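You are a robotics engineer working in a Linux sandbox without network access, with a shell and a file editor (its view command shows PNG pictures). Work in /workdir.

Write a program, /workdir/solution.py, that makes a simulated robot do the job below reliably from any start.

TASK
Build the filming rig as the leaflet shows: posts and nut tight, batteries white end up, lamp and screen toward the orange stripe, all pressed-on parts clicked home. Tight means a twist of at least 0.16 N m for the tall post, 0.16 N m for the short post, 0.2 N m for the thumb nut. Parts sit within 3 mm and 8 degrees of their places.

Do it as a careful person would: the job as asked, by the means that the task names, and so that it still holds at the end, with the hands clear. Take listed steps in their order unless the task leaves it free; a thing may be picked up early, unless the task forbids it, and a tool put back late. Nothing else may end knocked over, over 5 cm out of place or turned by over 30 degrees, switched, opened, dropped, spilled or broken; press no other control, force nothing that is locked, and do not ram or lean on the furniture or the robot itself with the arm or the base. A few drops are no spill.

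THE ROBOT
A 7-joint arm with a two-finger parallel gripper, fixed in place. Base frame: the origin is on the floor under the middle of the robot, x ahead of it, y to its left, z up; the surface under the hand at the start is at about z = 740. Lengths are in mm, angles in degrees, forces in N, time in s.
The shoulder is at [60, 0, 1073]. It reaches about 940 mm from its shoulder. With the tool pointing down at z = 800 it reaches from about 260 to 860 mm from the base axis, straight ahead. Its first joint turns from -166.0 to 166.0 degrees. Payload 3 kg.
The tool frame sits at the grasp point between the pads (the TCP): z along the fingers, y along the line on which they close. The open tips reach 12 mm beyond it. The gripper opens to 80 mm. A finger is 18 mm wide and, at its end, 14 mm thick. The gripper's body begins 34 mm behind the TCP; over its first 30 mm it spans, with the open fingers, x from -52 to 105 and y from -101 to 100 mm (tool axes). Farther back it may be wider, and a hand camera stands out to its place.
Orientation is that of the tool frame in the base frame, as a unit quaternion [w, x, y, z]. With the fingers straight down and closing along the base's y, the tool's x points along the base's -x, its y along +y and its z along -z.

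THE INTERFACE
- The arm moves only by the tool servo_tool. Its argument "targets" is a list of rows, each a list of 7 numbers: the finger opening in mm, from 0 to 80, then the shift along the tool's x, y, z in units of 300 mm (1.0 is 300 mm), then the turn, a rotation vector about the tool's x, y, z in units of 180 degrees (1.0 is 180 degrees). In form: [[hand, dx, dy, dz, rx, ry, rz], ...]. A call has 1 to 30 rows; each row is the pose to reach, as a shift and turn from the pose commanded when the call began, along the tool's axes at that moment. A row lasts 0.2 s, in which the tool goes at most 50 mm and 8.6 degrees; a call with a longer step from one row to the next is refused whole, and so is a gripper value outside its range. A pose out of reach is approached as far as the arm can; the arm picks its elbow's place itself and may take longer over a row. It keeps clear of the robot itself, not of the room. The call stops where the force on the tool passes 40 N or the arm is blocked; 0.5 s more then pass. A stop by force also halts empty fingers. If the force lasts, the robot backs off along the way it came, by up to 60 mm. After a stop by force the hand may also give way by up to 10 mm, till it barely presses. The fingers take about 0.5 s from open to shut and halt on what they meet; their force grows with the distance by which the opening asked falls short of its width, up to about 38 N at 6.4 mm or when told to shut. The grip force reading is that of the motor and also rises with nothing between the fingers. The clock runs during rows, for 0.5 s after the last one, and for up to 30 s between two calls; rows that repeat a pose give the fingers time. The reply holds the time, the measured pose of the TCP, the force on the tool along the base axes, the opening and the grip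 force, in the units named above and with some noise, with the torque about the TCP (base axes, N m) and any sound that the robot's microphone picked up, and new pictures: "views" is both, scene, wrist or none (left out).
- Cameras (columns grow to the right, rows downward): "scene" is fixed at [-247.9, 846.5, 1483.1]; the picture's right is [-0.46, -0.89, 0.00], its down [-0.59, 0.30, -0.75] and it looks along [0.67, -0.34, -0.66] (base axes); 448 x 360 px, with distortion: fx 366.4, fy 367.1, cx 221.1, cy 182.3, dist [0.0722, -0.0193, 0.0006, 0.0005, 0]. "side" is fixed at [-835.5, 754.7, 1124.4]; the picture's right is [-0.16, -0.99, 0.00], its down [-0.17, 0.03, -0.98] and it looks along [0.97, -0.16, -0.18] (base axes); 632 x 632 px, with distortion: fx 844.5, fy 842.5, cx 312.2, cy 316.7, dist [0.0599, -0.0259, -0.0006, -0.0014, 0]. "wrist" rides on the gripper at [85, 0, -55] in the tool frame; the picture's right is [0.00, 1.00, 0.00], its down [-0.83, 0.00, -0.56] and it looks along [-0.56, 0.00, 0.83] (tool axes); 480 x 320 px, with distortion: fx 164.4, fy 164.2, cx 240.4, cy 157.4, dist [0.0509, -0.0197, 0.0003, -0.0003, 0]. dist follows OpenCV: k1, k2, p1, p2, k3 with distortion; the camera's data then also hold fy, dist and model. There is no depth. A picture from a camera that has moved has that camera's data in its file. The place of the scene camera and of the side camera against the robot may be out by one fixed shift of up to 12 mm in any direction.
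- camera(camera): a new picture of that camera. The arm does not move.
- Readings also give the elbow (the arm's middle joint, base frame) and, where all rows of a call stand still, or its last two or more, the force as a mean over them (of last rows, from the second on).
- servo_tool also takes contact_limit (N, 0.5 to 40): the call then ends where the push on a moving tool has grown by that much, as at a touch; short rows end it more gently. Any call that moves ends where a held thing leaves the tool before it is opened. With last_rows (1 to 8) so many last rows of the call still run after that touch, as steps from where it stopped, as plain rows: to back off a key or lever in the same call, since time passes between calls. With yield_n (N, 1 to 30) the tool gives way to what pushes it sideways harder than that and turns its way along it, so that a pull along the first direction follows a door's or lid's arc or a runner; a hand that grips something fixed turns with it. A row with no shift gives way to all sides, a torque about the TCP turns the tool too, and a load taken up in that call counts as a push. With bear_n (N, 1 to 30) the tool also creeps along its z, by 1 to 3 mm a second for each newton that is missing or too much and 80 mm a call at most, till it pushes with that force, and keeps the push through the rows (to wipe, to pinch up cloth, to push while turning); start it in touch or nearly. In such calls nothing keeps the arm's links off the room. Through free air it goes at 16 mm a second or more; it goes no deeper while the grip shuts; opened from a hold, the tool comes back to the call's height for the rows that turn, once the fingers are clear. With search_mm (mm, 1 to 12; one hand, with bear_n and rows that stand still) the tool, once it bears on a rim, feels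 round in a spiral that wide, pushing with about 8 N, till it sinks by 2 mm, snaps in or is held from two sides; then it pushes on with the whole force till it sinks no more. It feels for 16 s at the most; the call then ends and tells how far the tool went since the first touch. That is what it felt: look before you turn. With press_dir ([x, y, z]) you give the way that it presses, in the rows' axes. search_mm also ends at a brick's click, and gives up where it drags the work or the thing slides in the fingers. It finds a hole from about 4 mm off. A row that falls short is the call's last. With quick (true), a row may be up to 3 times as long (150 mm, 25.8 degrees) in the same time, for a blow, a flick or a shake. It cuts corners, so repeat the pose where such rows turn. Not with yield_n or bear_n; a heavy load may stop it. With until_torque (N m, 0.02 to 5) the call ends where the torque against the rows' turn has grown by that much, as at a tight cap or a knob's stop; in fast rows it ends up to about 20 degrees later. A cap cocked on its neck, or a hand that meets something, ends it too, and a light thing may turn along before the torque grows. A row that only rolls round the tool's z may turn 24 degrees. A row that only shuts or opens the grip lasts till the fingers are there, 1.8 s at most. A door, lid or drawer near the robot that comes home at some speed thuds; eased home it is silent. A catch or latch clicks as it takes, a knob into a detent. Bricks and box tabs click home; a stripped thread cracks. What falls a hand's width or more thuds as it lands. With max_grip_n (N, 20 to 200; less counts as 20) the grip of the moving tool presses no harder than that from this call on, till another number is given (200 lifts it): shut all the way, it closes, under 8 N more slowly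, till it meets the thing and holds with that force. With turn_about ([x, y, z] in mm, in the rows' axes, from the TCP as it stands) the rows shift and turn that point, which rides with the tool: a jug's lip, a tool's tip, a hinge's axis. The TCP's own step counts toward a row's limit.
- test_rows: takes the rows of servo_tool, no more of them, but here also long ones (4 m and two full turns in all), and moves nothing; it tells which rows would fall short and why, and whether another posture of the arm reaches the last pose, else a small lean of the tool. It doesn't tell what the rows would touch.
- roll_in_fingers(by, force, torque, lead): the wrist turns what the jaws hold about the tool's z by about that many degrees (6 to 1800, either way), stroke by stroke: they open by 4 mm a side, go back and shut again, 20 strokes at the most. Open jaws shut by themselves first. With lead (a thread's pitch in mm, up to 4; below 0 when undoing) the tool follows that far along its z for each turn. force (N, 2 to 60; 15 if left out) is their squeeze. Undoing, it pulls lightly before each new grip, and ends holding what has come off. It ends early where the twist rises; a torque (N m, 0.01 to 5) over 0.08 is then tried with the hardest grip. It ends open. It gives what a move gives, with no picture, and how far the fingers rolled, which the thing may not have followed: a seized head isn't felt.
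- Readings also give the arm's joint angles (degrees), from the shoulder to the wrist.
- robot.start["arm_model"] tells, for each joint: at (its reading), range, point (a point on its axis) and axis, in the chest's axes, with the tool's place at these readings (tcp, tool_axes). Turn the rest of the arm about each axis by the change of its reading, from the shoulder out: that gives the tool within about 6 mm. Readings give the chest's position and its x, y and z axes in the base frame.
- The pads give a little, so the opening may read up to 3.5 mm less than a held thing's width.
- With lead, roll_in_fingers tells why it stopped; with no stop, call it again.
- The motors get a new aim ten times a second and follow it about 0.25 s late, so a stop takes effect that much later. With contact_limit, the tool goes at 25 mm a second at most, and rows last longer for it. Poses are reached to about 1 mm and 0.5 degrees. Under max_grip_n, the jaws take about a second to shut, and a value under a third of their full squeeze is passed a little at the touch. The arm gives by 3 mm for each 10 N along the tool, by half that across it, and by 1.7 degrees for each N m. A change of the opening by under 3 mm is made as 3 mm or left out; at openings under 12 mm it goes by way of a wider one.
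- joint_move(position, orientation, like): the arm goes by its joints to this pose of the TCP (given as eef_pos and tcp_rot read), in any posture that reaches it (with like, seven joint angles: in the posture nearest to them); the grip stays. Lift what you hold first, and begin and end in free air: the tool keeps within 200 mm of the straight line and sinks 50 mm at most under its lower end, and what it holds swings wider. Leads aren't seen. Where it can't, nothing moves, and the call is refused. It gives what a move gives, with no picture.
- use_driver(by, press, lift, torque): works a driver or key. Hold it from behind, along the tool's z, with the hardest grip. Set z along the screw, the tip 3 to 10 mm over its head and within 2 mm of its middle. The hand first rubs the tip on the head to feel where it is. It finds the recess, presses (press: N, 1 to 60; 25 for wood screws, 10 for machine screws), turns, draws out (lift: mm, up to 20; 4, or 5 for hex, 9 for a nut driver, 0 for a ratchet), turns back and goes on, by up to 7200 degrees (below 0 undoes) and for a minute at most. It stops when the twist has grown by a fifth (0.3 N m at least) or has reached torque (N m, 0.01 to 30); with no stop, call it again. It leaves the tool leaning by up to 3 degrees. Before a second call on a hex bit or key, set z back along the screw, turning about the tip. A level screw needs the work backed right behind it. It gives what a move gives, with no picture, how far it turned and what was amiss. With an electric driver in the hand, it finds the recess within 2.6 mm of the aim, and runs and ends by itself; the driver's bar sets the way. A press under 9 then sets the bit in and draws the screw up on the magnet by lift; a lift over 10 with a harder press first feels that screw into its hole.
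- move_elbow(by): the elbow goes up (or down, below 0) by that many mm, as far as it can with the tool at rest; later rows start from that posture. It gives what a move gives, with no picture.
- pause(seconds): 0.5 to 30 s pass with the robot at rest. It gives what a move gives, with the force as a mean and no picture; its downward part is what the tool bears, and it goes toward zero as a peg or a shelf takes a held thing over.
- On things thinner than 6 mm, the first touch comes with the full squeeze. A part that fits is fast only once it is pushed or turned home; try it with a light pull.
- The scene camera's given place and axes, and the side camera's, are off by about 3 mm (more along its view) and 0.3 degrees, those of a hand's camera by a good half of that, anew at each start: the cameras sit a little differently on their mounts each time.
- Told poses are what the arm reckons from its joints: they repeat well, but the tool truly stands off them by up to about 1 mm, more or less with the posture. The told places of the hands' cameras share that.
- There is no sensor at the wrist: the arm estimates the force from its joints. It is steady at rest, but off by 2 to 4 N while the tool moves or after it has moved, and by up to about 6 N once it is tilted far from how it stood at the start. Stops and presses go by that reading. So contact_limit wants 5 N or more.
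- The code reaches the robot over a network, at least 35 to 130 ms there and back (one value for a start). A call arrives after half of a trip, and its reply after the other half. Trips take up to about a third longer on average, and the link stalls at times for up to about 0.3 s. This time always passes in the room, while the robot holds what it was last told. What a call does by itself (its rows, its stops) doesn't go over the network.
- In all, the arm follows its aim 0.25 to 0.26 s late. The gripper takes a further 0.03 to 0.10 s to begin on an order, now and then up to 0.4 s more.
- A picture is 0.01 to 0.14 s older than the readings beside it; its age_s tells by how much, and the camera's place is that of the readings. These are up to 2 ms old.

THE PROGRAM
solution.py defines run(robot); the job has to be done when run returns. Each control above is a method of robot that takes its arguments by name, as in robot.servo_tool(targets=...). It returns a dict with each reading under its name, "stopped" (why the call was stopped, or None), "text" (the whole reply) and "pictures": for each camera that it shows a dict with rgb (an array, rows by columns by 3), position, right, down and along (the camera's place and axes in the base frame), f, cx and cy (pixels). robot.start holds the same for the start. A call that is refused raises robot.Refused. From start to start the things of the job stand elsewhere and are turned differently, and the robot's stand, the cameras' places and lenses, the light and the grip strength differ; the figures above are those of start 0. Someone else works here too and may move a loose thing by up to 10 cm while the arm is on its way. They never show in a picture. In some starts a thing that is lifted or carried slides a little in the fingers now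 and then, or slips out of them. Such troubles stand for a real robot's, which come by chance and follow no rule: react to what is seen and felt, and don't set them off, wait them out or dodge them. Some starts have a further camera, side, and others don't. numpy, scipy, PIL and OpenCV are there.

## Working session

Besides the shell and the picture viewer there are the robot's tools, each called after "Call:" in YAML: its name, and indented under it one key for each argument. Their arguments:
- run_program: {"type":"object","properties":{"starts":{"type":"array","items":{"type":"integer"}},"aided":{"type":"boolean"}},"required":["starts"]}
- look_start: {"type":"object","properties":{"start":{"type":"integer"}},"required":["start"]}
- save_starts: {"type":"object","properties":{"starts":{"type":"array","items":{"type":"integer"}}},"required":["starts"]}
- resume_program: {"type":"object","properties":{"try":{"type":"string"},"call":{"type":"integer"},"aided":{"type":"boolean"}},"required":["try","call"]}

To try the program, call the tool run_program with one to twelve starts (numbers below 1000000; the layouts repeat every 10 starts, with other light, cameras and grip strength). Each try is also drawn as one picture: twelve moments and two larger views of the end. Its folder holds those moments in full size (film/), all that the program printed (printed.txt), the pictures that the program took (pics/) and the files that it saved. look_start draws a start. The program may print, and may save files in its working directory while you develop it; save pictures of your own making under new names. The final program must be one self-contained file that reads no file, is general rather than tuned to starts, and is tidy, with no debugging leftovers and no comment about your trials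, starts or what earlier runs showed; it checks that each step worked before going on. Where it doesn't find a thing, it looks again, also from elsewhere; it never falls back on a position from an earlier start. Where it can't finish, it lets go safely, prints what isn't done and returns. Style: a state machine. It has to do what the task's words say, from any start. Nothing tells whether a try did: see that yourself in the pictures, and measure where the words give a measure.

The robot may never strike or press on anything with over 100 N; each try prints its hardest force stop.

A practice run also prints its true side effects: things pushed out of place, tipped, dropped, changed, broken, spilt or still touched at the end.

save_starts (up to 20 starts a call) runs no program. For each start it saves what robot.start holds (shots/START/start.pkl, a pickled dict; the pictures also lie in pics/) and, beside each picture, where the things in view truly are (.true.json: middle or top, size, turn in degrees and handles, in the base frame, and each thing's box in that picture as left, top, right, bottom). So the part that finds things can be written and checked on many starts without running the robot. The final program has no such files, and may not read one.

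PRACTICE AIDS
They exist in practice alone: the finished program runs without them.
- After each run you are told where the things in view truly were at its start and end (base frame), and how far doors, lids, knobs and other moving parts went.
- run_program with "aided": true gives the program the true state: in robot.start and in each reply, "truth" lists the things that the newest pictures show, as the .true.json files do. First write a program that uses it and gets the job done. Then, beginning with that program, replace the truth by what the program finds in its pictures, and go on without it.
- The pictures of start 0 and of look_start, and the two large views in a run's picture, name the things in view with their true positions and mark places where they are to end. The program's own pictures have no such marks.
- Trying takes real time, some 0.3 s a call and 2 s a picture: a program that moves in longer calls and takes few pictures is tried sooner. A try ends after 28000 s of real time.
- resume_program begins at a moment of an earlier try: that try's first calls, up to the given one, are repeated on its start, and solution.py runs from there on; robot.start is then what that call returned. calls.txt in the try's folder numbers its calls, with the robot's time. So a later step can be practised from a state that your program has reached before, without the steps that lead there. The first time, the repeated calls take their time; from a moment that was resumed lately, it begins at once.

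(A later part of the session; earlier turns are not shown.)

```bash
cd /workdir; ls; wc -l src/*.py; cat dev/mk.py
```

```text
dev
pics
runs
shots
solution.py
src
start0
   250 src/a_geometry.py
   147 src/b_parts.py
   346 src/c_vision.py
    78 src/d_search.py
   174 src/e_arm.py
   216 src/f_bench.py
   267 src/g_finder.py
   346 src/h_planner.py
   402 src/i_builder.py
  2226 total
# python3 dev/mk.py dev [resume.pkl|-] [until]   |   python3 dev/mk.py final
import sys,glob,os
src=''.join(open(f).read() for f in sorted(glob.glob('/workdir/src/[a-z]_*.py')))
if sys.argv[1]=='final':
    out='\n'.join(l for l in src.split('\n') if not l.rstrip().endswith('#dev'))
else:
    resume=sys.argv[2] if len(sys.argv)>2 and sys.argv[2]!='-' else None
    out=src+'\n\n'+open('/workdir/dev/hooks.py').read()+'\ndef run(robot): dev_run(robot,%r,%r,%r)\n'%(resume and os.path.abspath(resume),sys.argv[3] if len(sys.argv)>3 else None,sys.argv[4] if len(sys.argv)>4 else None)
open('/workdir/solution.py','w').write(out); compile(out,'solution.py','exec')
```

```bash
cd /workdir; cat src/a_geometry.py src/b_parts.py
```

```text
"""Builds the filming rig with a 7-joint arm and its hand camera.

Lengths are in mm, angles in degrees. A pose is a 4 x 4 matrix in the robot's base frame.
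"""
import contextlib
import copy
import itertools
from collections import Counter
from dataclasses import dataclass, replace
from enum import Enum, auto
from functools import cached_property, lru_cache

import cv2
import numpy as np
from scipy.spatial import ConvexHull
from scipy.spatial.transform import Rotation

# ---------------------------------------------------------------- geometry

X, Y, Z = np.eye(3)
DOWN = np.diag([-1.0, 1.0, -1.0])


def pose(position=(0, 0, 0), rotation=None):
    matrix = np.eye(4)
    matrix[:3, 3] = position
    if rotation is not None:
        matrix[:3, :3] = rotation
    return matrix


def turn(axis, degrees):
    return cv2.Rodrigues(np.radians(np.asarray(axis, float) * degrees))[0]


def upright(x=0, y=0, z=0, yaw=0):
    return pose((x, y, z), turn(Z, yaw))


def tool_at(position, heading, lean=0.0):
    """The hand points down with its camera behind it, seen along heading, and leans its fingers ahead."""
    return pose(position, turn(Z, heading) @ turn(Y, -lean) @ DOWN)


def twist(vector):
    """The pose of a small shift and turn, given as six numbers."""
    return pose(vector[:3], turn(vector[3:], 1))


def inverse(matrix):
    return cv2.invert(matrix)[1]


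def apply(matrix, points):
    return np.asarray(points, float) @ matrix[:3, :3].T + matrix[:3, 3]


def shifted(matrix, shift):
    return pose(shift) @ matrix


def unit(vectors):
    return vectors / np.maximum(np.linalg.norm(vectors, axis=-1, keepdims=True), 1e-9)


def wrap(angle, period=360):
    return (angle + period / 2) % period - period / 2


def direction(degrees):
    return np.array([np.cos(np.radians(degrees)), np.sin(np.radians(degrees)), 0.0])


def angle_of(vector):
    return float(np.degrees(np.arctan2(vector[1], vector[0])))


def yaw_of(matrix):
    return angle_of((matrix[0, 0] + matrix[1, 1], matrix[1, 0] - matrix[0, 1]))


def tilt_of(matrix):
    return float(np.degrees(np.arccos(np.clip(matrix[2, 2], -1, 1))))


def distance(a, b):
    return float(np.linalg.norm(a[:3, 3] - b[:3, 3]))


@dataclass(frozen=True)
class Solid:
    """A box, or a cylinder along z, with its colour. A flat one is a mark on a face."""
    low: tuple
    high: tuple
    round: bool = False
    colour: str = "dark"
    facing: tuple = None


def box(x, y, z, colour="dark", facing=None):
    """x, y and z are ranges; a single number is a width about zero."""
    spans = [(-s / 2, s / 2) if np.isscalar(s) else s for s in (x, y, z)]
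    return Solid(*zip(*spans), False, colour, facing)


def rod(diameter, z, colour="dark", at=(0, 0), facing=None):
    r = diameter / 2
    return Solid((at[0] - r, at[1] - r, z[0]), (at[0] + r, at[1] + r, z[1]), True, colour, facing)


class Shape:
    """A rigid thing made of solids, with sample points along its edges and on its faces."""

    def __init__(self, *solids, spacing=2.5):
        self.solids = solids
        self.spacing = spacing
        bodies = [s for s in solids if s.facing is None]
        low, high = np.array([s.low for s in bodies], float), np.array([s.high for s in bodies], float)
        self.middles, self.halves = (low + high) / 2, (high - low) / 2
        self.round = np.array([s.round for s in bodies])
        self.low, self.high = low.min(0), high.max(0)
        self.middle = (self.low + self.high) / 2
        self.radius = np.linalg.norm(self.high - self.low) / 2

    @cached_property
    def edges(self):
        """Rows of point, tangent and the normals of the two faces that meet there; and each row's colour."""
        return self._by_colour(self._edges_of)

    @cached_property
    def faces(self):
        """Points on the faces, and their colours."""
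        return self._by_colour(self._faces_of)

    @cached_property
    def cloud(self):
        return np.concatenate([self.edges[0][::2, 0], self.faces[0]])

    @cached_property
    def corners(self):
        return np.concatenate([self.middles + self.halves * signs for signs in itertools.product((1, -1), repeat=3)])

    @cached_property
    def tips(self):
        """The corners of the boxes, and points on the rims of the cylinders."""
        scale = np.where(self.round[:, None], (0.707, 0.707, 1), 1)
        return np.concatenate([self.middles + self.halves * scale * signs for signs in itertools.product((1, -1), repeat=3)])

    def laid(self, rotation):
        """The pose, with this rotation, in which the shape's lowest point is at height 0."""
        return pose(-Z * (self.edges[0][:, 0] @ rotation[2]).min(), rotation)

    def travel(self, start, goal):
        """The longest way that any corner goes between two places."""
        return np.linalg.norm(apply(goal - start, self.corners), axis=1).max()

    def gap(self, points):
        """The signed distance of each point from the shape."""
        offsets = np.asarray(points, float).T[:, None] - self.middles.T[..., None]
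        x, y, z = np.abs(offsets) - self.halves.T[..., None]
        x[self.round], y[self.round] = np.hypot(*offsets[:2, self.round]) - self.halves[self.round, :1], -1e3
        outside = np.sqrt(np.maximum(x, 0) ** 2 + np.maximum(y, 0) ** 2 + np.maximum(z, 0) ** 2)
        return (outside + np.minimum(np.maximum(np.maximum(x, y), z), 0)).min(0)

    def hits(self, origin, rays, shrink=0.0):
        """For each ray and solid, the multiple of the ray at which it enters; inf if it misses."""
        start, halves = origin - self.middles, self.halves - shrink
        rays = np.where(np.abs(rays) < 1e-9, 1e-9, rays)[:, None]
        first, second = (-halves - start) / rays, (halves - start) / rays
        enter, leave = np.minimum(first, second).max(2), np.maximum(first, second).min(2)
        if self.round.any():
            a = (rays[..., :2] ** 2).sum(2)
            b = (rays[..., :2] * start[:, :2]).sum(2)
            square = b * b - a * ((start[:, :2] ** 2).sum(1) - halves[:, 0] ** 2)
            root = np.sqrt(np.maximum(square, 0))
            enter = np.where(self.round, np.maximum(enter, (-b - root) / a), enter)
            leave = np.where(self.round, np.minimum(leave, (-b + root) / a), leave)
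        return np.where((enter < leave) & (enter > 0), enter, np.inf)

    def hides(self, origin, points, shrink=0.25):
        return self.hits(origin, points - origin, shrink).min(1) < 1

    def _fractions(self, length):
        count = int(np.clip(length / self.spacing + 0.37, 1, 40))
        return (np.arange(count) + 0.5) / count

    def _by_colour(self, sample):
        samples = [sample(solid) for solid in self.solids]
        return np.concatenate(samples), np.repeat([s.colour for s in self.solids], [len(s) for s in samples])

    def _edges_of(self, solid):
        middle, half = np.add(solid.low, solid.high) / 2, np.subtract(solid.high, solid.low) / 2
        found = []
        if solid.round:
            for share in self._fractions(2.5 * np.pi * half[0]):
                out = direction(360 * share)
                found += [(middle + out * half[0] + Z * half[2] * side, np.cross(Z, out), out, Z * side)
                          for side in ((1, -1) if solid.facing is None else (1,))]
        else:
            for along, (a, b) in zip(range(3), ((1, 2), (2, 0), (0, 1))):
                sides = [(1,) if half[k] == 0 else (1, -1) for k in (a, b)]
                for sa, sb in itertools.product(*sides) if half[along] else ():
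                    axis, na, nb = np.eye(3)[along], np.eye(3)[a] * sa, np.eye(3)[b] * sb
                    found += [(middle + (na + nb + axis * (2 * share - 1)) * half, axis, na, nb)
                              for share in self._fractions(2 * half[along])]
        found = np.array(found)
        if solid.facing is not None:
            found[:, 2] = found[:, 3] = solid.facing
        elif not any(s.colour != solid.colour for s in self.solids if s.facing is None and self._touch(s, solid)):
            point, _, na, nb = found.transpose(1, 0, 2)
            covered = [self.gap(point + 0.3 * (na * i + nb * j)) < 0 for i, j in ((1, -1), (-1, 1), (1, 1))]
            found = found[np.sum(covered, axis=0) % 2 == 0]
        return found

    def _faces_of(self, solid):
        middle, half = np.add(solid.low, solid.high) / 2, np.subtract(solid.high, solid.low) / 2
        areas = 4 * np.roll(half, 1) * np.roll(half, 2)
        random = np.random.default_rng(0)
        count = int(4 * np.sqrt(areas.sum()))
        spots = random.uniform(-0.8, 0.8, (count, 3))
        sides = random.choice(3, count, p=areas / areas.sum())
        spots[np.arange(count), sides] = random.choice((-1, 1), count)
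        if solid.round:
            spots[:, :2] = unit(spots[:, :2]) * np.abs(spots[:, :2]).max(1, keepdims=True)
        points = middle + spots * half
        for other in self.solids:
            if other is not solid and solid.facing is None:
                points = points[Shape(Solid(other.low, other.high, other.round)).gap(points) > 0.1]
        return points

    @staticmethod
    def _touch(a, b):
        return np.all(np.minimum(a.high, b.high) >= np.maximum(a.low, b.low))

    def outline(self, eye):
        """Points and tangents of the edges that can be seen from eye."""
        point, tangent, na, nb = self.edges[0].transpose(1, 0, 2)
        sight = unit(eye - point)
        faces = np.maximum((na * sight).sum(1), (nb * sight).sum(1)) > 0.03
        points, tangents = [point[faces]], [tangent[faces]]
        for middle, half in zip(self.middles[self.round], self.halves[self.round]):
            toward = eye[:2] - middle[:2]
            if np.hypot(*toward) > half[0] * 1.05:
                spread = np.degrees(np.arccos(half[0] / np.hypot(*toward)))
                heights = np.outer(2 * self._fractions(2 * half[2]) - 1, Z * half[2])
                for side in (spread, -spread):
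                    points.append(middle + direction(angle_of(toward) + side) * half[0] + heights)
                    tangents.append(np.tile(Z, (len(heights), 1)))
        points, tangents = np.concatenate(points), np.concatenate(tangents)
        return points, tangents, ~self.hides(eye, points)


# ---------------------------------------------------------------- the parts
# A part's frame lies at the middle of its foot; its front (stripe, screen, lip) faces -y.

UP, FRONT = (0, 0, 1), (0, -1, 0)
PLATE_TOP = 11.2
BOSS, LAMP_STUD, MIC_STUD = (0, -21.5), (-135, 10.5), (135, 10.5)

BATTERY = Shape(rod(14, (0, 36), "green"), rod(14, (36, 49), "white"), spacing=2)
SHAPES = {
    "plate": Shape(box(329.2, (-52.6, 59.8), (3, PLATE_TOP)), box(329, (-59.8, -52.6), (3, PLATE_TOP), "orange"),
                   rod(6.3, (PLATE_TOP, 23.4), "steel", LAMP_STUD), rod(6.3, (PLATE_TOP, 23.4), "steel", MIC_STUD),
                   box(12, (-27.5, -15.5), (PLATE_TOP, 21.7), "steel"), rod(6.3, (21.7, 33), "steel", BOSS)),
    "leaflet": Shape(box(423, (0, 3), (0, 305), "paper"), spacing=8),
    "block": Shape(box(170, 130, (0, 23.8), "wood"), box(168, 4, (23.8, 23.8), "any", UP),
                   box(168, (43.3, 52.7), (23.8, 23.8), "any", UP), rod(15.2, (23.8, 23.8), "any", (-60, -45), UP),
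                   rod(15.2, (23.8, 23.8), "any", (-10, -45), UP)),
    "lamp": Shape(box(83.7, (-15.9, 24), (0, 75.2)), box(69.6, (-23.6, -15.9), (0, 8.5)),
                  box((34.8, 41.85), (-23.6, -15.9), (0, 75)), box((-41.85, -34.8), (-23.6, -15.9), (0, 75)),
                  box(69.4, (-15.9, -15.9), (8.8, 71), "white", FRONT),
                  rod(15.2, (75.2, 75.2), at=(16, 8), facing=UP), rod(15.2, (75.2, 75.2), at=(-16, 8), facing=UP)),
    "cradle": Shape(box(44, (-35.4, 36), (0, 12.2)), box(44, (28.7, 36), (12.2, 83.8)),
                    box(43.6, (15, 19), (12.2, 23.2), "orange"), rod(5.8, (83.8, 95.3), "steel", (0, 32.3)),
                    box(13.4, (-25.7, -12.3), (12.2, 12.2), facing=UP)),
    "nut": Shape(rod(24.7, (0, 18.2), "gold"), spacing=2),
    "short post": Shape(rod(26.2, (0, 31.5), "red"), rod(24.4, (31.5, 34.8), "red"), rod(11.8, (34.8, 47.8), "any"),
                        spacing=2),
    "holder": Shape(rod(31.8, (0, 45.1), "white"), rod(23.3, (45.1, 45.1), "any", facing=UP), spacing=2),
    "cover": Shape(box(59.5, 23.4, (0, 18.4), "any"), box(59.5, 23.4, (18.4, 19), "grey"), spacing=2),
    "windscreen": Shape(rod(38, (0, 38.5)), rod(27, (38.5, 43.5)), spacing=2),
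    "clamp": Shape(box(35.7, 27.8, (8.3, 22.2)), box(35.6, (-13.8, -9.3), (0, 8.3), "orange"),
                   box(35.7, (9.8, 13.9), (0, 8.3)), rod(7.4, (22.2, 22.2), at=(0, 5.1), facing=UP), spacing=2),
    "tall post": Shape(rod(26.2, (0, 56.5), "any"), rod(24.4, (56.5, 59.8), "steel"), rod(11.8, (59.8, 72.8), "steel"),
                       spacing=2),
    "left battery": BATTERY,
    "right battery": BATTERY,
    "filter": Shape(box(76, 3.2, (0, 68), "amber"), box(25.5, 3.2, (68, 73.4), "amber"),
                    box(25.5, 12, (73.4, 88), "amber")),
    "phone": Shape(box(146, 8.2, (0, 70.5), "teal"), box(140, (-4.1, -4.1), (3, 67.5), "any", FRONT)),
    "microphone": Shape(rod(19.8, (0, 72), "any"), rod(16, (72, 94)), rod(10, (94, 98.2)), spacing=2),
}
ROUND = {name for name, shape in SHAPES.items() if shape.round.all()}
LEANING = pose((0, 0, 4), turn(X, -30))  # how the leaflet stands
IN_BLOCK = {"left battery": upright(-60, -45, 6), "right battery": upright(-10, -45, 6),
            "microphone": upright(50, -45, 6), "filter": upright(0, 0, 6), "phone": upright(0, 48, 6)}
IN_SLOTS = ("filter", "phone")  # these can slide along their slots in the block
PHONE_TURNS = [pose(35.25 * Z, turn(Y, roll)) @ pose(-35.25 * Z) for roll in (0, 180, 90, -90)]
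PHONE_ON_END = [upright(z=37.75, yaw=yaw) @ turned for yaw in (0, 180) for turned in PHONE_TURNS[2:]]
LOOSE = [name for name in SHAPES if name not in IN_BLOCK]  # what stands on the table at first


def rests(name):
    """The poses in which a part can lie on a table at height 0, upright first."""
    tumbles = {"cradle": (128.5, 270), "filter": (86.5, 273.5), "phone": (90, 270)}.get(name, (90, 180, 270))
    rotations = [turn(X, angle) for angle in (0, *tumbles)] + [turn(Y, 90), turn(Y, 270)]
    return [SHAPES[name].laid(rotation) for rotation in rotations[:3 if name in (*ROUND, *IN_SLOTS) else None]]


@dataclass(frozen=True)
class Grip:
    """Where the pads go, the width between them, and the axis along which they close (None: any level one)."""
    point: tuple
    width: float
    across: str = None
    force: float = 200
    squash: float = 3.5
    clearance: float = 13

    @property
    def opening(self):
        return min(self.width + self.clearance, 80)

    def fits(self, width):
        return self.width - self.squash < width < self.width + 2.5

    def grasps(self, leans):
        """Poses of the tool in the part's frame."""
        headings = {None: range(0, 360, 15), "x": (90, 270), "y": (0, 180), "z": (0, 180)}[self.across]
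        frame = pose(self.point, turn(X, 90 * (self.across == "z")))
        return [frame @ tool_at((0, 0, 0), heading, lean) for heading in headings for lean in leans]


def grips_at(width, across=None, x=(0,), y=(0,), z=(0,), **softness):
    return [Grip(point, width, across, **softness) for point in itertools.product(x, y, z)]


@dataclass(frozen=True)
class Step:
    """How a part joins its base. Heights count from its seat: it meets the base at entry and sinks freely to rest."""
    base: str
    seat: tuple
    joint: str
    entry: float
    rest: float
    grips: tuple
    shy: float = 0  # keeps the part this far in front of its base on the way down to the entry
    pecks: tuple = ()  # where to try a part that would jam if it were rubbed round to find its way in


BATTERY_GRIPS = (Grip((0, 0, 49), 14),)
STEPS = {  # in the leaflet's order
    "tall post": Step("plate", (*LAMP_STUD, PLATE_TOP), "screw", 12.2, 4, (Grip((0, 0, 47), 25.6),)),
    "short post": Step("plate", (*MIC_STUD, PLATE_TOP), "screw", 12.2, 4, (Grip((0, 0, 23), 25.6),)),
    "cradle": Step("plate", (0, -2.5, PLATE_TOP), "slot", 22, 0,
                   (Grip((0, 32.3, 72), 44, "x"), Grip((0, 32.3, 73), 7.3, "y"))),
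    "nut": Step("plate", (*BOSS, 23.3), "screw", 9.8, 6, (Grip((0, 0, 15.5), 24.7), Grip((0, 0, 17.5), 24.7))),
    "lamp": Step("tall post", (0, -4.3, 59.5), "snap", 13.5, 3, (Grip((0, 4.3, 56), 39.9, "y"),)),
    "holder": Step("short post", (0, 0, 34.5), "snap", 13, 6, (Grip((0, 0, 32), 31.8),)),
    "left battery": Step("lamp", (-16, 8, 37), "slot", 38, 3.5, BATTERY_GRIPS),
    "right battery": Step("lamp", (16, 8, 37), "slot", 38, 3.5, BATTERY_GRIPS),
    "filter": Step("lamp", (0, -17.6, 6), "slot", 63, 0, (Grip((0, 0, 84), 25.5, "x"), Grip((0, 0, 84), 12, "y")),
                   shy=2.5, pecks=((0, 1), (1, 0.6), (-1, 0.6), (2, 0.6), (-2, 0.6), (0, 2))),
    "cover": Step("lamp", (0, 8, 75.3), "snap", 11, 2, (Grip((0, 0, 15), 59.5, "x"), Grip((0, 0, 17.5), 59.5, "x"),
                                                        Grip((0, 0, 17.5), 23.4, "y"))),
    "phone": Step("cradle", (0, 24, 12), "slot", 11.5, 0, (Grip((-37, 0, 59), 8.2, "y"), Grip((37, 0, 59), 8.2, "y")),
                  shy=4, pecks=((0, 1), (0, 2), (0, -1))),
    "microphone": Step("holder", (0, 0, 19), "slot", 26, 0, (Grip((0, 0, 86), 16),)),
    "windscreen": Step("microphone", (0, 0, 72), "snap", 26, 2, (Grip((0, 0, 29), 38, force=20, squash=18),)),
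    "clamp": Step("cradle", (0, 27.1, 76.3), "snap", 11, 3, (Grip((0, 0, 17), 27.8, "y"), Grip((0, 3.5, 21), 35.7, "x"))),
}
STUD_GRIPS = {"tall post": Grip((*LAMP_STUD, 28), 6.3), "short post": Grip((*MIC_STUD, 28), 6.3)}
NEAR_GRIPS = {"lamp": [Grip((x, -32.5, z), 7, "x") for x in (-38.3, 38.3) for z in (40, 55)],
              "cradle": [Grip((0, y, 18), 44, "x") for y in (0, -22)]}  # to draw a part by that is too far to lift
PUSH_GRIPS = [Grip((x, -82, 19), width, "x") for x, width in ((0, 67), (20, 50), (-20, 50))]
FINGERTIPS = Grip((0, 0, 0), 0, clearance=0)
TURNING_GRIPS = {  # to take a fallen part by, from any side
    "tall post": grips_at(25.6, z=(15, 30, 45)),
    "short post": grips_at(25.6, z=(8, 16, 24)) + grips_at(47.8, "z", z=(23.9,)),
    "cradle": (grips_at(44, "x", y=(32.3,), z=(10, 45, 72)) + grips_at(44, "x", y=(-25, 0), z=(6,))
               + grips_at(7.3, "y", x=(-12, 12), y=(32.3,), z=(55, 72))
               + grips_at(12.2, "z", x=(-14, 14), y=(-26,), z=(6.1,))),
    "nut": grips_at(24.7, z=(5, 9, 13)) + grips_at(18.2, "z", z=(9.1,)),
    "lamp": (grips_at(47.6, "y", x=(-38, 38), y=(0.2,), z=(14, 38, 61))
             + grips_at(75.2, "z", x=(-30, 0, 30), y=(-6, 4, 14), z=(37.6,))),
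    "holder": grips_at(31.8, z=(10, 22, 35)) + grips_at(45.1, "z", z=(22.5,)),
    "left battery": grips_at(14, z=(5, 15, 25, 35, 44)) + grips_at(49, "z", z=(24.5,)),
    "right battery": grips_at(14, z=(5, 15, 25, 35, 44)) + grips_at(49, "z", z=(24.5,)),
    "filter": grips_at(25.5, "x", z=(81,)),
    "cover": (grips_at(59.5, "x", y=(-6, 0, 6), z=(5, 13)) + grips_at(23.4, "y", x=(-20, 0, 20), z=(5, 13))
              + grips_at(19, "z", x=(-22, 22), z=(9.5,))),
    "phone": (grips_at(70.5, "z", x=(-30, -15, 0, 15, 30), y=(-4.1, 4.1), z=(35.2,))
              + grips_at(8.2, "y", x=(-58, 58), z=(14, 56))),
    "microphone": grips_at(19.8, z=(15, 45, 62)) + grips_at(16, z=(85,)),
    "windscreen": grips_at(38, z=(10, 20, 30), force=20, squash=18),
    "clamp": grips_at(35.7, "x", y=(-8, 0, 8), z=(12, 18)) + grips_at(27.8, "y", x=(-11, 0, 11), z=(6, 16)),
}
```

```bash
cd /workdir; cat src/h_planner.py
```

```text
# ---------------------------------------------------------------- planning

HOVER = 34  # how far back from a grasp the hand takes its last look
BLOCKED = 25  # the cost of having to move a loose part out of the way first
LEANS = (0, 8, -8, 15, -15, 22, -22, 30, -30)
FAR_LEANS = (*LEANS, 38, -38, 46, -46, 54, -54)
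WORK_SPOTS = [(*LAMP_STUD, 60), (*MIC_STUD, 40), (0, 30, 85)]  # where the hand must stand upright over the plate


class Kind(Enum):
    MOUNT = "mount"
    PROP = "stand on end in its base"
    PARK = "set aside"
    TURN = "turn upright"
    DRAG = "draw nearer"
    PUSH = "push back"
    NUDGE = "draw into the open"


@dataclass
class Move:
    kind: Kind
    name: str
    grip: Grip
    grasp: np.ndarray  # the tool in the thing's frame
    goal: np.ndarray
    costs: Counter  # by cause; a thing in the way is named

    @property
    def cost(self):
        return self.costs.total()

    @property
    def inserts(self):
        return self.kind in (Kind.MOUNT, Kind.PROP)

    def resembles(self, other):
        return (self.kind, self.name) == (other.kind, other.name) and np.allclose(self.grasp, other.grasp, atol=0.3)


def dragged(place, handle, shift, radius):
    """The places of a thing that swings freely behind the handle it is drawn by; radius is that of its footing."""
    places, count = [], int(np.linalg.norm(shift) / 15) + 2
    for _ in range(count):
        arm, step = (apply(place, handle) - place[:3, 3]) * (1, 1, 0), shift / count
        spin = np.degrees(np.cross(arm, step)[2] / (radius ** 2 + arm @ arm))
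        place = upright(*(place[:3, 3] + step + arm - turn(Z, spin) @ arm), yaw_of(place) + spin)
        places.append(place)
    return places


def sample(items, count):
    """At most count of the items, chosen at random."""
    return [items[k] for k in np.random.default_rng().permutation(len(items))[:count]]


def turns_left(name, place):
    """How often a part that lies like this must be turned before it stands."""
    x, y, z = place[2, :3]
    direct = any(grip.across in (None, "x" if abs(y) > abs(x) else "y") for grip in TURNING_GRIPS[name])
    return 0 if z > 0.85 else 1 if z > -0.3 and direct else 2


@lru_cache(None)
def landings(name, heading=0):
    """The poses in which a part can be let go on a table at height 0, each with the rest that it then falls into.

    A round part is taken to have its line at that heading level.
    """
    shape, found = SHAPES[name], []
    spins = (-heading, 180 - heading) if name in ROUND else (0,)
    for rest, spin in itertools.product(rests(name)[name in IN_SLOTS:], spins):
        size = np.ptp(apply(rest, shape.corners), axis=0)
        steepest = 0.45 * np.degrees(np.arctan(size[:2].min() / size[2]))
        tilts = [axis * tilt for axis in (X, Y) for tilt in (-16, -8, 8, 16) if abs(tilt) < steepest]
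        found += [(shape.laid(turn(tilt, 1) @ rest[:3, :3] @ turn(Z, spin)), rest) for tilt in (0 * X, *tilts)]
    return found


class Planner:
    """Chooses how to take each thing and where to put it, within reach and clear of all else."""

    def __init__(self, arm, bench):
        self.arm, self.bench = arm, bench
        self.failed = []  # moves that ended in trouble
        self.drawn = {name: np.eye(4) for name in LOOSE}  # how far each thing has been slid, in its own frame

    def home(self, name):
        """Where a thing would stand if the robot had not slid it."""
        return self.bench.places[name] @ inverse(self.drawn[name])

    def is_loose(self, name):
        return name in STEPS and name not in self.bench.bases

    def crowding(self, gaps, margin):
        return Counter({name: max(margin + 5 - gap, 0) if gap >= margin else BLOCKED if self.is_loose(name) else np.inf
                        for name, gap in gaps.items()})

    def handling(self, name, place, grip, grasp, ignore=()):
        """The costs of having the hand at a thing: of coming to it, gripping it and rising."""
        tool = place @ grasp
        spare = self.arm.spare_reach(tool)
        if spare < 6:
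            return Counter(reach=np.inf)
        approach = [backed(tool, length) for length in (0, HOVER / 2, HOVER)]
        gaps = self.bench.hand_gaps(approach + [raised(tool, 20), raised(tool, 45)], grip.opening, [name, *ignore])
        gaps["itself"] = gap_between(hand_shape(round(grip.opening)), approach, SHAPES[name], place)
        costs = self.crowding(gaps, 1.2)
        if np.inf not in costs.values():
            costs |= self.crowding(self.bench.gaps(WRIST, [pose(self.arm.wrist(tool))]), 0)
            costs |= self.crowding(self.bench.hand_gaps([tool], grip.width, [name, *ignore]), 1.2)
        return costs + Counter(reach=(30 - spare) / 5, lean=np.linalg.norm(attitude(tool)[1]) / 6,
                               roll=abs(self.arm.roll(tool)) / 120)

    def transfers(self, kind, name, goals, leans):
        """The ways to pick up a part and bring it to one of the goals."""
        place, step = self.bench.places[name], STEPS[name]
        above = step.rest if kind is Kind.MOUNT and step.joint != "snap" else 0
        for (rank, grip), lean in itertools.product(enumerate(step.grips), leans):
            grasps = grip.grasps([lean])
            picks = [(self.handling(name, place, grip, grasp), grasp) for grasp in grasps]
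            picks = sorted((pick for pick in picks if pick[0].total() < np.inf), key=lambda p: p[0].total())
            for (costs, grasp), goal in itertools.product(picks[:1] if name in ROUND else picks, goals):
                for spun in [goal @ other @ inverse(grasp) for other in grasps] if name in ROUND else [goal]:
                    yield Move(kind, name, grip, grasp, spun,
                               costs + self.handling(name, raised(spun, above), grip, grasp) + Counter(grip=2 * rank))

    def mounts(self, name):
        seat = self.bench.seat(name)
        return self.transfers(Kind.MOUNT, name, [seat, seat @ upright(yaw=180)] if name == "cover" else [seat], LEANS)

    def free_spots(self, name, size, avoid=(), margin=0):
        """Points with bare table for size round them, and for margin more toward the points to avoid; nearest first."""
        bench, here = self.bench, self.bench.places[name][:3, 3]
        spots = np.array([(*(self.arm.shoulder + direction(self.arm.bearing(here) + side) * radius)[:2], bench.table)
                          for radius in range(480, 750, 20) for side in np.arange(-50, 50, 2.5)])
        ring = np.array([direction(angle) * (size + 12) * share for angle in range(0, 360, 30) for share in (0, 0.5, 1)])
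        taken = []
        for spot in sorted(spots, key=lambda spot: np.linalg.norm(spot - here)):
            if (all(np.hypot(*np.subtract(spot, point)[:2]) > margin + size for point in avoid)
                    and all(np.linalg.norm(spot - other) > 50 for other in taken) and bench.is_bare(spot + ring).all()
                    and self.room_at(spot, name) > size + NEAR):
                taken.append(spot)
                yield spot

    def room_at(self, spot, name):
        """How far other things than this one are from a spot on the table."""
        return min(shape.gap(apply(inverse(place), spot + np.outer((10, 60), Z))).min() for shape, place in self.bench.others([name]))

    def parkings(self, name, avoid=(), margin=0):
        """The ways to set a part down on bare table near at hand, at least margin from the points to avoid."""
        if not self.bench.stands(name):
            return self.turnings(name, avoid, margin)
        place, shape = self.bench.places[name], SHAPES[name]
        spots = self.free_spots(name, np.hypot(*np.maximum(-shape.low, shape.high)[:2]), avoid, margin)
        goals = (upright(*spot, yaw_of(place) + self.arm.bearing(spot) - self.arm.bearing(place[:3, 3])) for spot in spots)
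        return self.transfers(Kind.PARK, name, [*itertools.islice((g for g in goals if distance(g, place) > 50), 2)], FAR_LEANS)

    def fallen_holds(self, name):
        """The grips and grasps, from all sides, that keep the hand above what a fallen part lies on."""
        place = self.bench.places[name]
        floor = max((apply(place, SHAPES[name].cloud)[:, 2]).min(), self.bench.table) + 2.4
        for grip in TURNING_GRIPS[name]:
            grasps = np.array(grip.grasps(np.arange(0, 360, 7.5)))
            slants, descents = np.abs((place @ grasps)[:, 2, 1]), -(place @ grasps)[:, 2, 2]
            usable = (slants < min(slants.min() + 0.02, 0.45)) & (descents > 0.25)
            for grasp, descent in zip(grasps[usable], descents[usable]):
                least = max(floor - lowest(hand_shape(round(grip.opening)), place @ grasp), 0) / descent
                for short in [short for short, limit in ((least, 12), (least + 5, 9)) if short < limit]:
                    lever = np.linalg.norm(grip.point - SHAPES[name].middle)
                    yield grip, backed(grasp, short), Counter(grip=short / 3 + lever / 15)

    def turnings(self, name, avoid=(), margin=0):
        """The ways to pick up a fallen part and set it down upright, or at least nearer to that."""
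        place, holds, options = self.bench.places[name], list(self.fallen_holds(name)), []
        for grip, grasp, costs in sample(holds, 500):
            for landing, rest in landings(name, round(angle_of(grasp[:3, 1])) if name in ROUND else 0):
                tool = landing @ grasp
                if abs(tool[2, 1]) < 0.05 and tool[2, 2] < -0.25 and lowest(hand_shape(round(grip.opening)), tool) > 2:
                    tilt = np.degrees(np.linalg.norm(landing[2, :3] - rest[2, :3]))
                    strain = 8 * (1 + tool[2, 2]) ** 2 + 8 * (1 + (place @ grasp)[2, 2]) ** 2
                    options.append((grip, grasp, landing, costs + Counter(turns=35 * turns_left(name, rest), tilt=tilt / 3, strain=strain)))
        picks = []
        for _, alike in itertools.groupby(sorted(options, key=lambda o: o[3].total()), lambda o: o[3]["turns"]):
            picks += [(grip, grasp, landing, costs + self.handling(name, place, grip, grasp))
                      for grip, grasp, landing, costs in sample(list(alike), 200)]
        spots = itertools.islice(self.free_spots(name, SHAPES[name].radius, avoid, margin), 25)
        spots = sorted(spots, key=lambda spot: max(self.arm.radius(spot) - 580, 0) / 3 - min(self.room_at(spot, name), 140))[:3]
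        for grip, grasp, landing, costs in sorted(picks, key=lambda o: o[3].total())[:6]:
            for spot, yaw in itertools.product(spots, range(0, 360, 30)) if costs.total() < np.inf else ():
                goal = upright(*spot, yaw) @ shifted(landing, -apply(landing, SHAPES[name].middle) * (1, 1, 0))
                x, _, z = direction(self.arm.bearing(spot)) @ goal[:3, :3]
                askew = 20 * {"filter": 1 + z, "phone": 1 - abs(x)}.get(name, 0)
                yield Move(Kind.TURN, name, grip, grasp, goal,
                           costs + self.handling(name, goal, grip, grasp) + Counter(askew=askew))

    def fallen_mounts(self, name):
        """The ways to bring a fallen part that cannot stand on the table straight to its seat.

        A phone that is held by its edges is first stood on end there, where its faces are free.
        """
        place, seat = self.bench.places[name], self.bench.seat(name)
        for grip, grasp, costs in self.fallen_holds(name):
            kind = Kind.PROP if grip.across == "z" else Kind.MOUNT
            ways = PHONE_ON_END if kind is Kind.PROP else PHONE_TURNS[:2] if name == "phone" else (upright(), upright(yaw=180))
            for goal in [seat @ way for way in ways if (way @ grasp)[2, 2] < -0.4]:
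                yield Move(kind, name, grip, grasp, goal, costs + Counter(turns=35 * (kind is Kind.PROP))
                           + self.handling(name, place, grip, grasp) + self.handling(name, goal, grip, grasp))

    def nudges(self, name):
        """The ways to draw a part that cannot be gripped into the open, with the shut fingers pressed on it."""
        bench, place, shape = self.bench, self.bench.places[name], SHAPES[name]
        top, holds = bench.surface(apply(place, shape.middles[:1]))[0], []
        for roll, lean in itertools.product(range(-90, 181, 15), (0, 20, -20, 40, -40, 55, -55)):
            tool = tool_at(top, self.arm.bearing(top) + roll, lean)
            corners = apply(tool, hand_shape(0).corners)
            grasp = inverse(place) @ shifted(tool, top + 5 * Z - corners[corners[:, 2] < corners[:, 2].min() + 0.1].mean(0))
            holds.append((self.handling(name, place, FINGERTIPS, grasp), grasp))
        holds = sorted((hold for hold in holds if hold[0].total() < np.inf), key=lambda hold: hold[0].total())[:8]

        def cramp(spot):
            return max(self.arm.radius(spot) - 650, 0) / 2 + max(90 - self.room_at((*spot[:2], bench.table), name), 0)

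        for side, length in itertools.product(range(0, 360, 20), (30, 60, 90)):
            shift = direction(side) * length
            way = line(place, shifted(place, shift), 10)
            rubs = min(bench.gaps(shape, [raised(at, 3) for at in way], [name]).values())
            rolls = np.linalg.norm(np.cross(place[:3, 2], direction(side))) * (name in ROUND)
            if cramp(top + shift) < cramp(top) - 10 and rubs > -1:
                for costs, grasp in holds:
                    gaps = bench.hand_gaps([at @ grasp for at in way], 0, [name])
                    yield Move(Kind.NUDGE, name, FINGERTIPS, grasp, way[-1], costs + self.crowding(gaps, 3)
                               + Counter(cramp=cramp(top + shift), way=length / 10, rolls=20 * rolls))

    def spare_reach(self, name, place):
        """How well the work on a thing, or on what it carries, would lie within reach if it stood at place."""
        if name == "plate":
            return min(map(self.arm.spare_upright, apply(place, WORK_SPOTS)))
        if name == "block":
            return min(self.spare_reach(item, place @ IN_BLOCK[item]) for item in self.bench.group(name)[1:])
        return self.arm.spare_upright(apply(place, STEPS[name].grips[0].point))

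    def handles(self, name):
        """The grips to draw a thing by, each with the part that it takes; and the radius of the thing's footing."""
        if name == "plate":
            return [(post, STEPS[post].grips[0]) if self.bench.bases.get(post) == name else (name, grip)
                    for post, grip in STUD_GRIPS.items()], 130
        if name == "block":
            return [(item, STEPS[item].grips[0]) for item in self.bench.group(name)[1:] if item not in IN_SLOTS], 75
        return [(name, grip) for grip in NEAR_GRIPS.get(name, ())], 1e3

    def drags(self, name):
        """The ways to draw a thing over the table till it lies within reach."""
        bench, place, group = self.bench, self.bench.places[name], self.bench.group(name)
        handles, footing = self.handles(name)
        lack = 26 - self.spare_reach(name, place)
        for part, grip in handles:
            holds = [(self.handling(part, bench.places[part], grip, grasp), bench.places[part] @ grasp)
                     for grasp in grip.grasps(FAR_LEANS if part == name else LEANS)]
            holds = sorted((hold for hold in holds if hold[0].total() < np.inf), key=lambda h: h[0].total())
            for (costs, tool), side in itertools.product(holds[:3], range(-60, 61, 10)):
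                handle, heading = apply(inverse(place), tool[:3, 3]), direction(self.arm.bearing(tool[:3, 3]) + 180 + side)
                ways = [(dragged(place, handle, heading * length, footing), length) for length in range(15, 230, 10)]
                way, length = min(ways, key=lambda pair: self.shortfall(name, pair[0][-1]) + pair[1] / 30)
                if self.shortfall(name, way[-1]) < 0.7 * lack:
                    tools = line(tool, shifted(tool, heading * length), 20)
                    yield Move(Kind.DRAG, name, grip, inverse(place) @ tool, shifted(place, heading * length),
                               costs + self.crowding(bench.hand_gaps(tools, grip.opening, group), 2.5)
                               + self.crowding(bench.gaps(SHAPES[name], way[1:], group), 5)
                               + Counter(way=(length / 30) ** 2, lack=self.shortfall(name, way[-1]),
                                         spin=abs(wrap(yaw_of(way[-1]) - yaw_of(place))) / 1.5))

    def shortfall(self, name, place):
        astray = distance(place, self.home(name)) - 44 if name == "plate" else 0
        return max(26 - self.spare_reach(name, place), 0) + max(astray, 0) / 2

    def pushes(self):
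        place, home = self.bench.places["block"], self.home("block")
        way = line(place, home, 20)
        for grip in PUSH_GRIPS:
            for grasp in (tool_at(grip.point, heading, lean) for heading, lean in ((90, 0), (90, 15), (90, 30), (270, 0), (270, -20))):
                yield Move(Kind.PUSH, "block", grip, grasp, home,
                           self.handling("block", place, grip, grasp) + self.handling("block", home, grip, grasp)
                           + self.crowding(self.bench.hand_gaps([at @ grasp for at in way], grip.opening, ["block"]), 2.5))

    def best(self, moves, depth=2):
        """The cheapest of the moves, or the move that clears its way; None if there is none."""
        moves = sorted((move for move in moves if move.cost < np.inf),
                       key=lambda move: move.cost + 6 * sum(move.resembles(other) for other in self.failed))
        for move in moves[:4]:
            blockers = [name for name, cost in move.costs.items() if cost >= BLOCKED and name in self.bench.places]
            if not blockers:
                return move
            place = self.bench.places[move.name]
            way = [place] if move.kind not in (Kind.DRAG, Kind.PUSH) else line(place, move.goal, 20)
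            avoid = [at[:3, 3] for at in (place, move.goal, *way)]
            clearing = depth and self.best(self.parkings(blockers[0], avoid, SHAPES[move.name].radius + 50), depth - 1)
            if clearing:
                return clearing
        return None

    def toward_mounting(self, name):
        """The next move that brings the part nearer to its place on the rig."""
        for carrier in {"plate", self.bench.root(name)} - {name}:
            if self.spare_reach(carrier, self.bench.places[carrier]) < 13:
                move = self.best(self.drags(carrier))
                if move:
                    return move
        if not self.bench.stands(name):
            return (name in IN_SLOTS and self.best(self.fallen_mounts(name))
                    or self.best(self.turnings(name)) or self.best(self.nudges(name)))
        move = self.best(self.mounts(name))
        if move and move.kind is Kind.MOUNT:
            for other in self.hemmed_in(move):
                return self.best(self.parkings(other, [move.goal[:3, 3]], 150)) or move
        if not move and self.is_loose(name):
            move = self.best(self.parkings(name)) or self.best(self.drags(name))
        return move

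    def can_take(self, name):
        return any(self.handling(name, self.bench.places[name], grip, grasp).total() < np.inf
                   for grip in STEPS[name].grips for grasp in grip.grasps(LEANS))

    def hemmed_in(self, move):
        """The loose parts that can be taken now, but no longer once the move is made."""
        future = Planner(self.arm, copy.copy(self.bench))
        future.bench.places = {**self.bench.places, move.name: move.goal}
        future.bench.bases = {**self.bench.bases, move.name: STEPS[move.name].base}
        return [name for name, place in future.bench.places.items() if future.is_loose(name)
                and distance(place, move.goal) < 220 and not future.can_take(name) and self.can_take(name)]

    def screwing_arc(self, name):
        """The heading at which to begin a stroke, and how far the hand can turn from there."""
        grip = STEPS[name].grips[0]
        point, rolls = apply(self.bench.seat(name), grip.point), np.arange(ROLL_RANGE[1], ROLL_RANGE[0], -3)
        headings = self.arm.bearing(point) + rolls
        free = [min(self.bench.hand_gaps([tool_at(point, heading)], grip.opening, [name]).values()) > 2.5
                for heading in headings]
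        runs = [[heading for heading, _ in run] for clear, run in itertools.groupby(zip(headings, free), lambda p: p[1]) if clear]
        run = max(runs, key=len, default=[0])
        if run[0] - run[-1] < 18:
            raise Trouble(f"there is no room to turn the {name}")
        spare = max(run[0] - run[-1] - 150, 0) / 2
        return run[0] - spare, run[0] - run[-1] - 2 * spare
```

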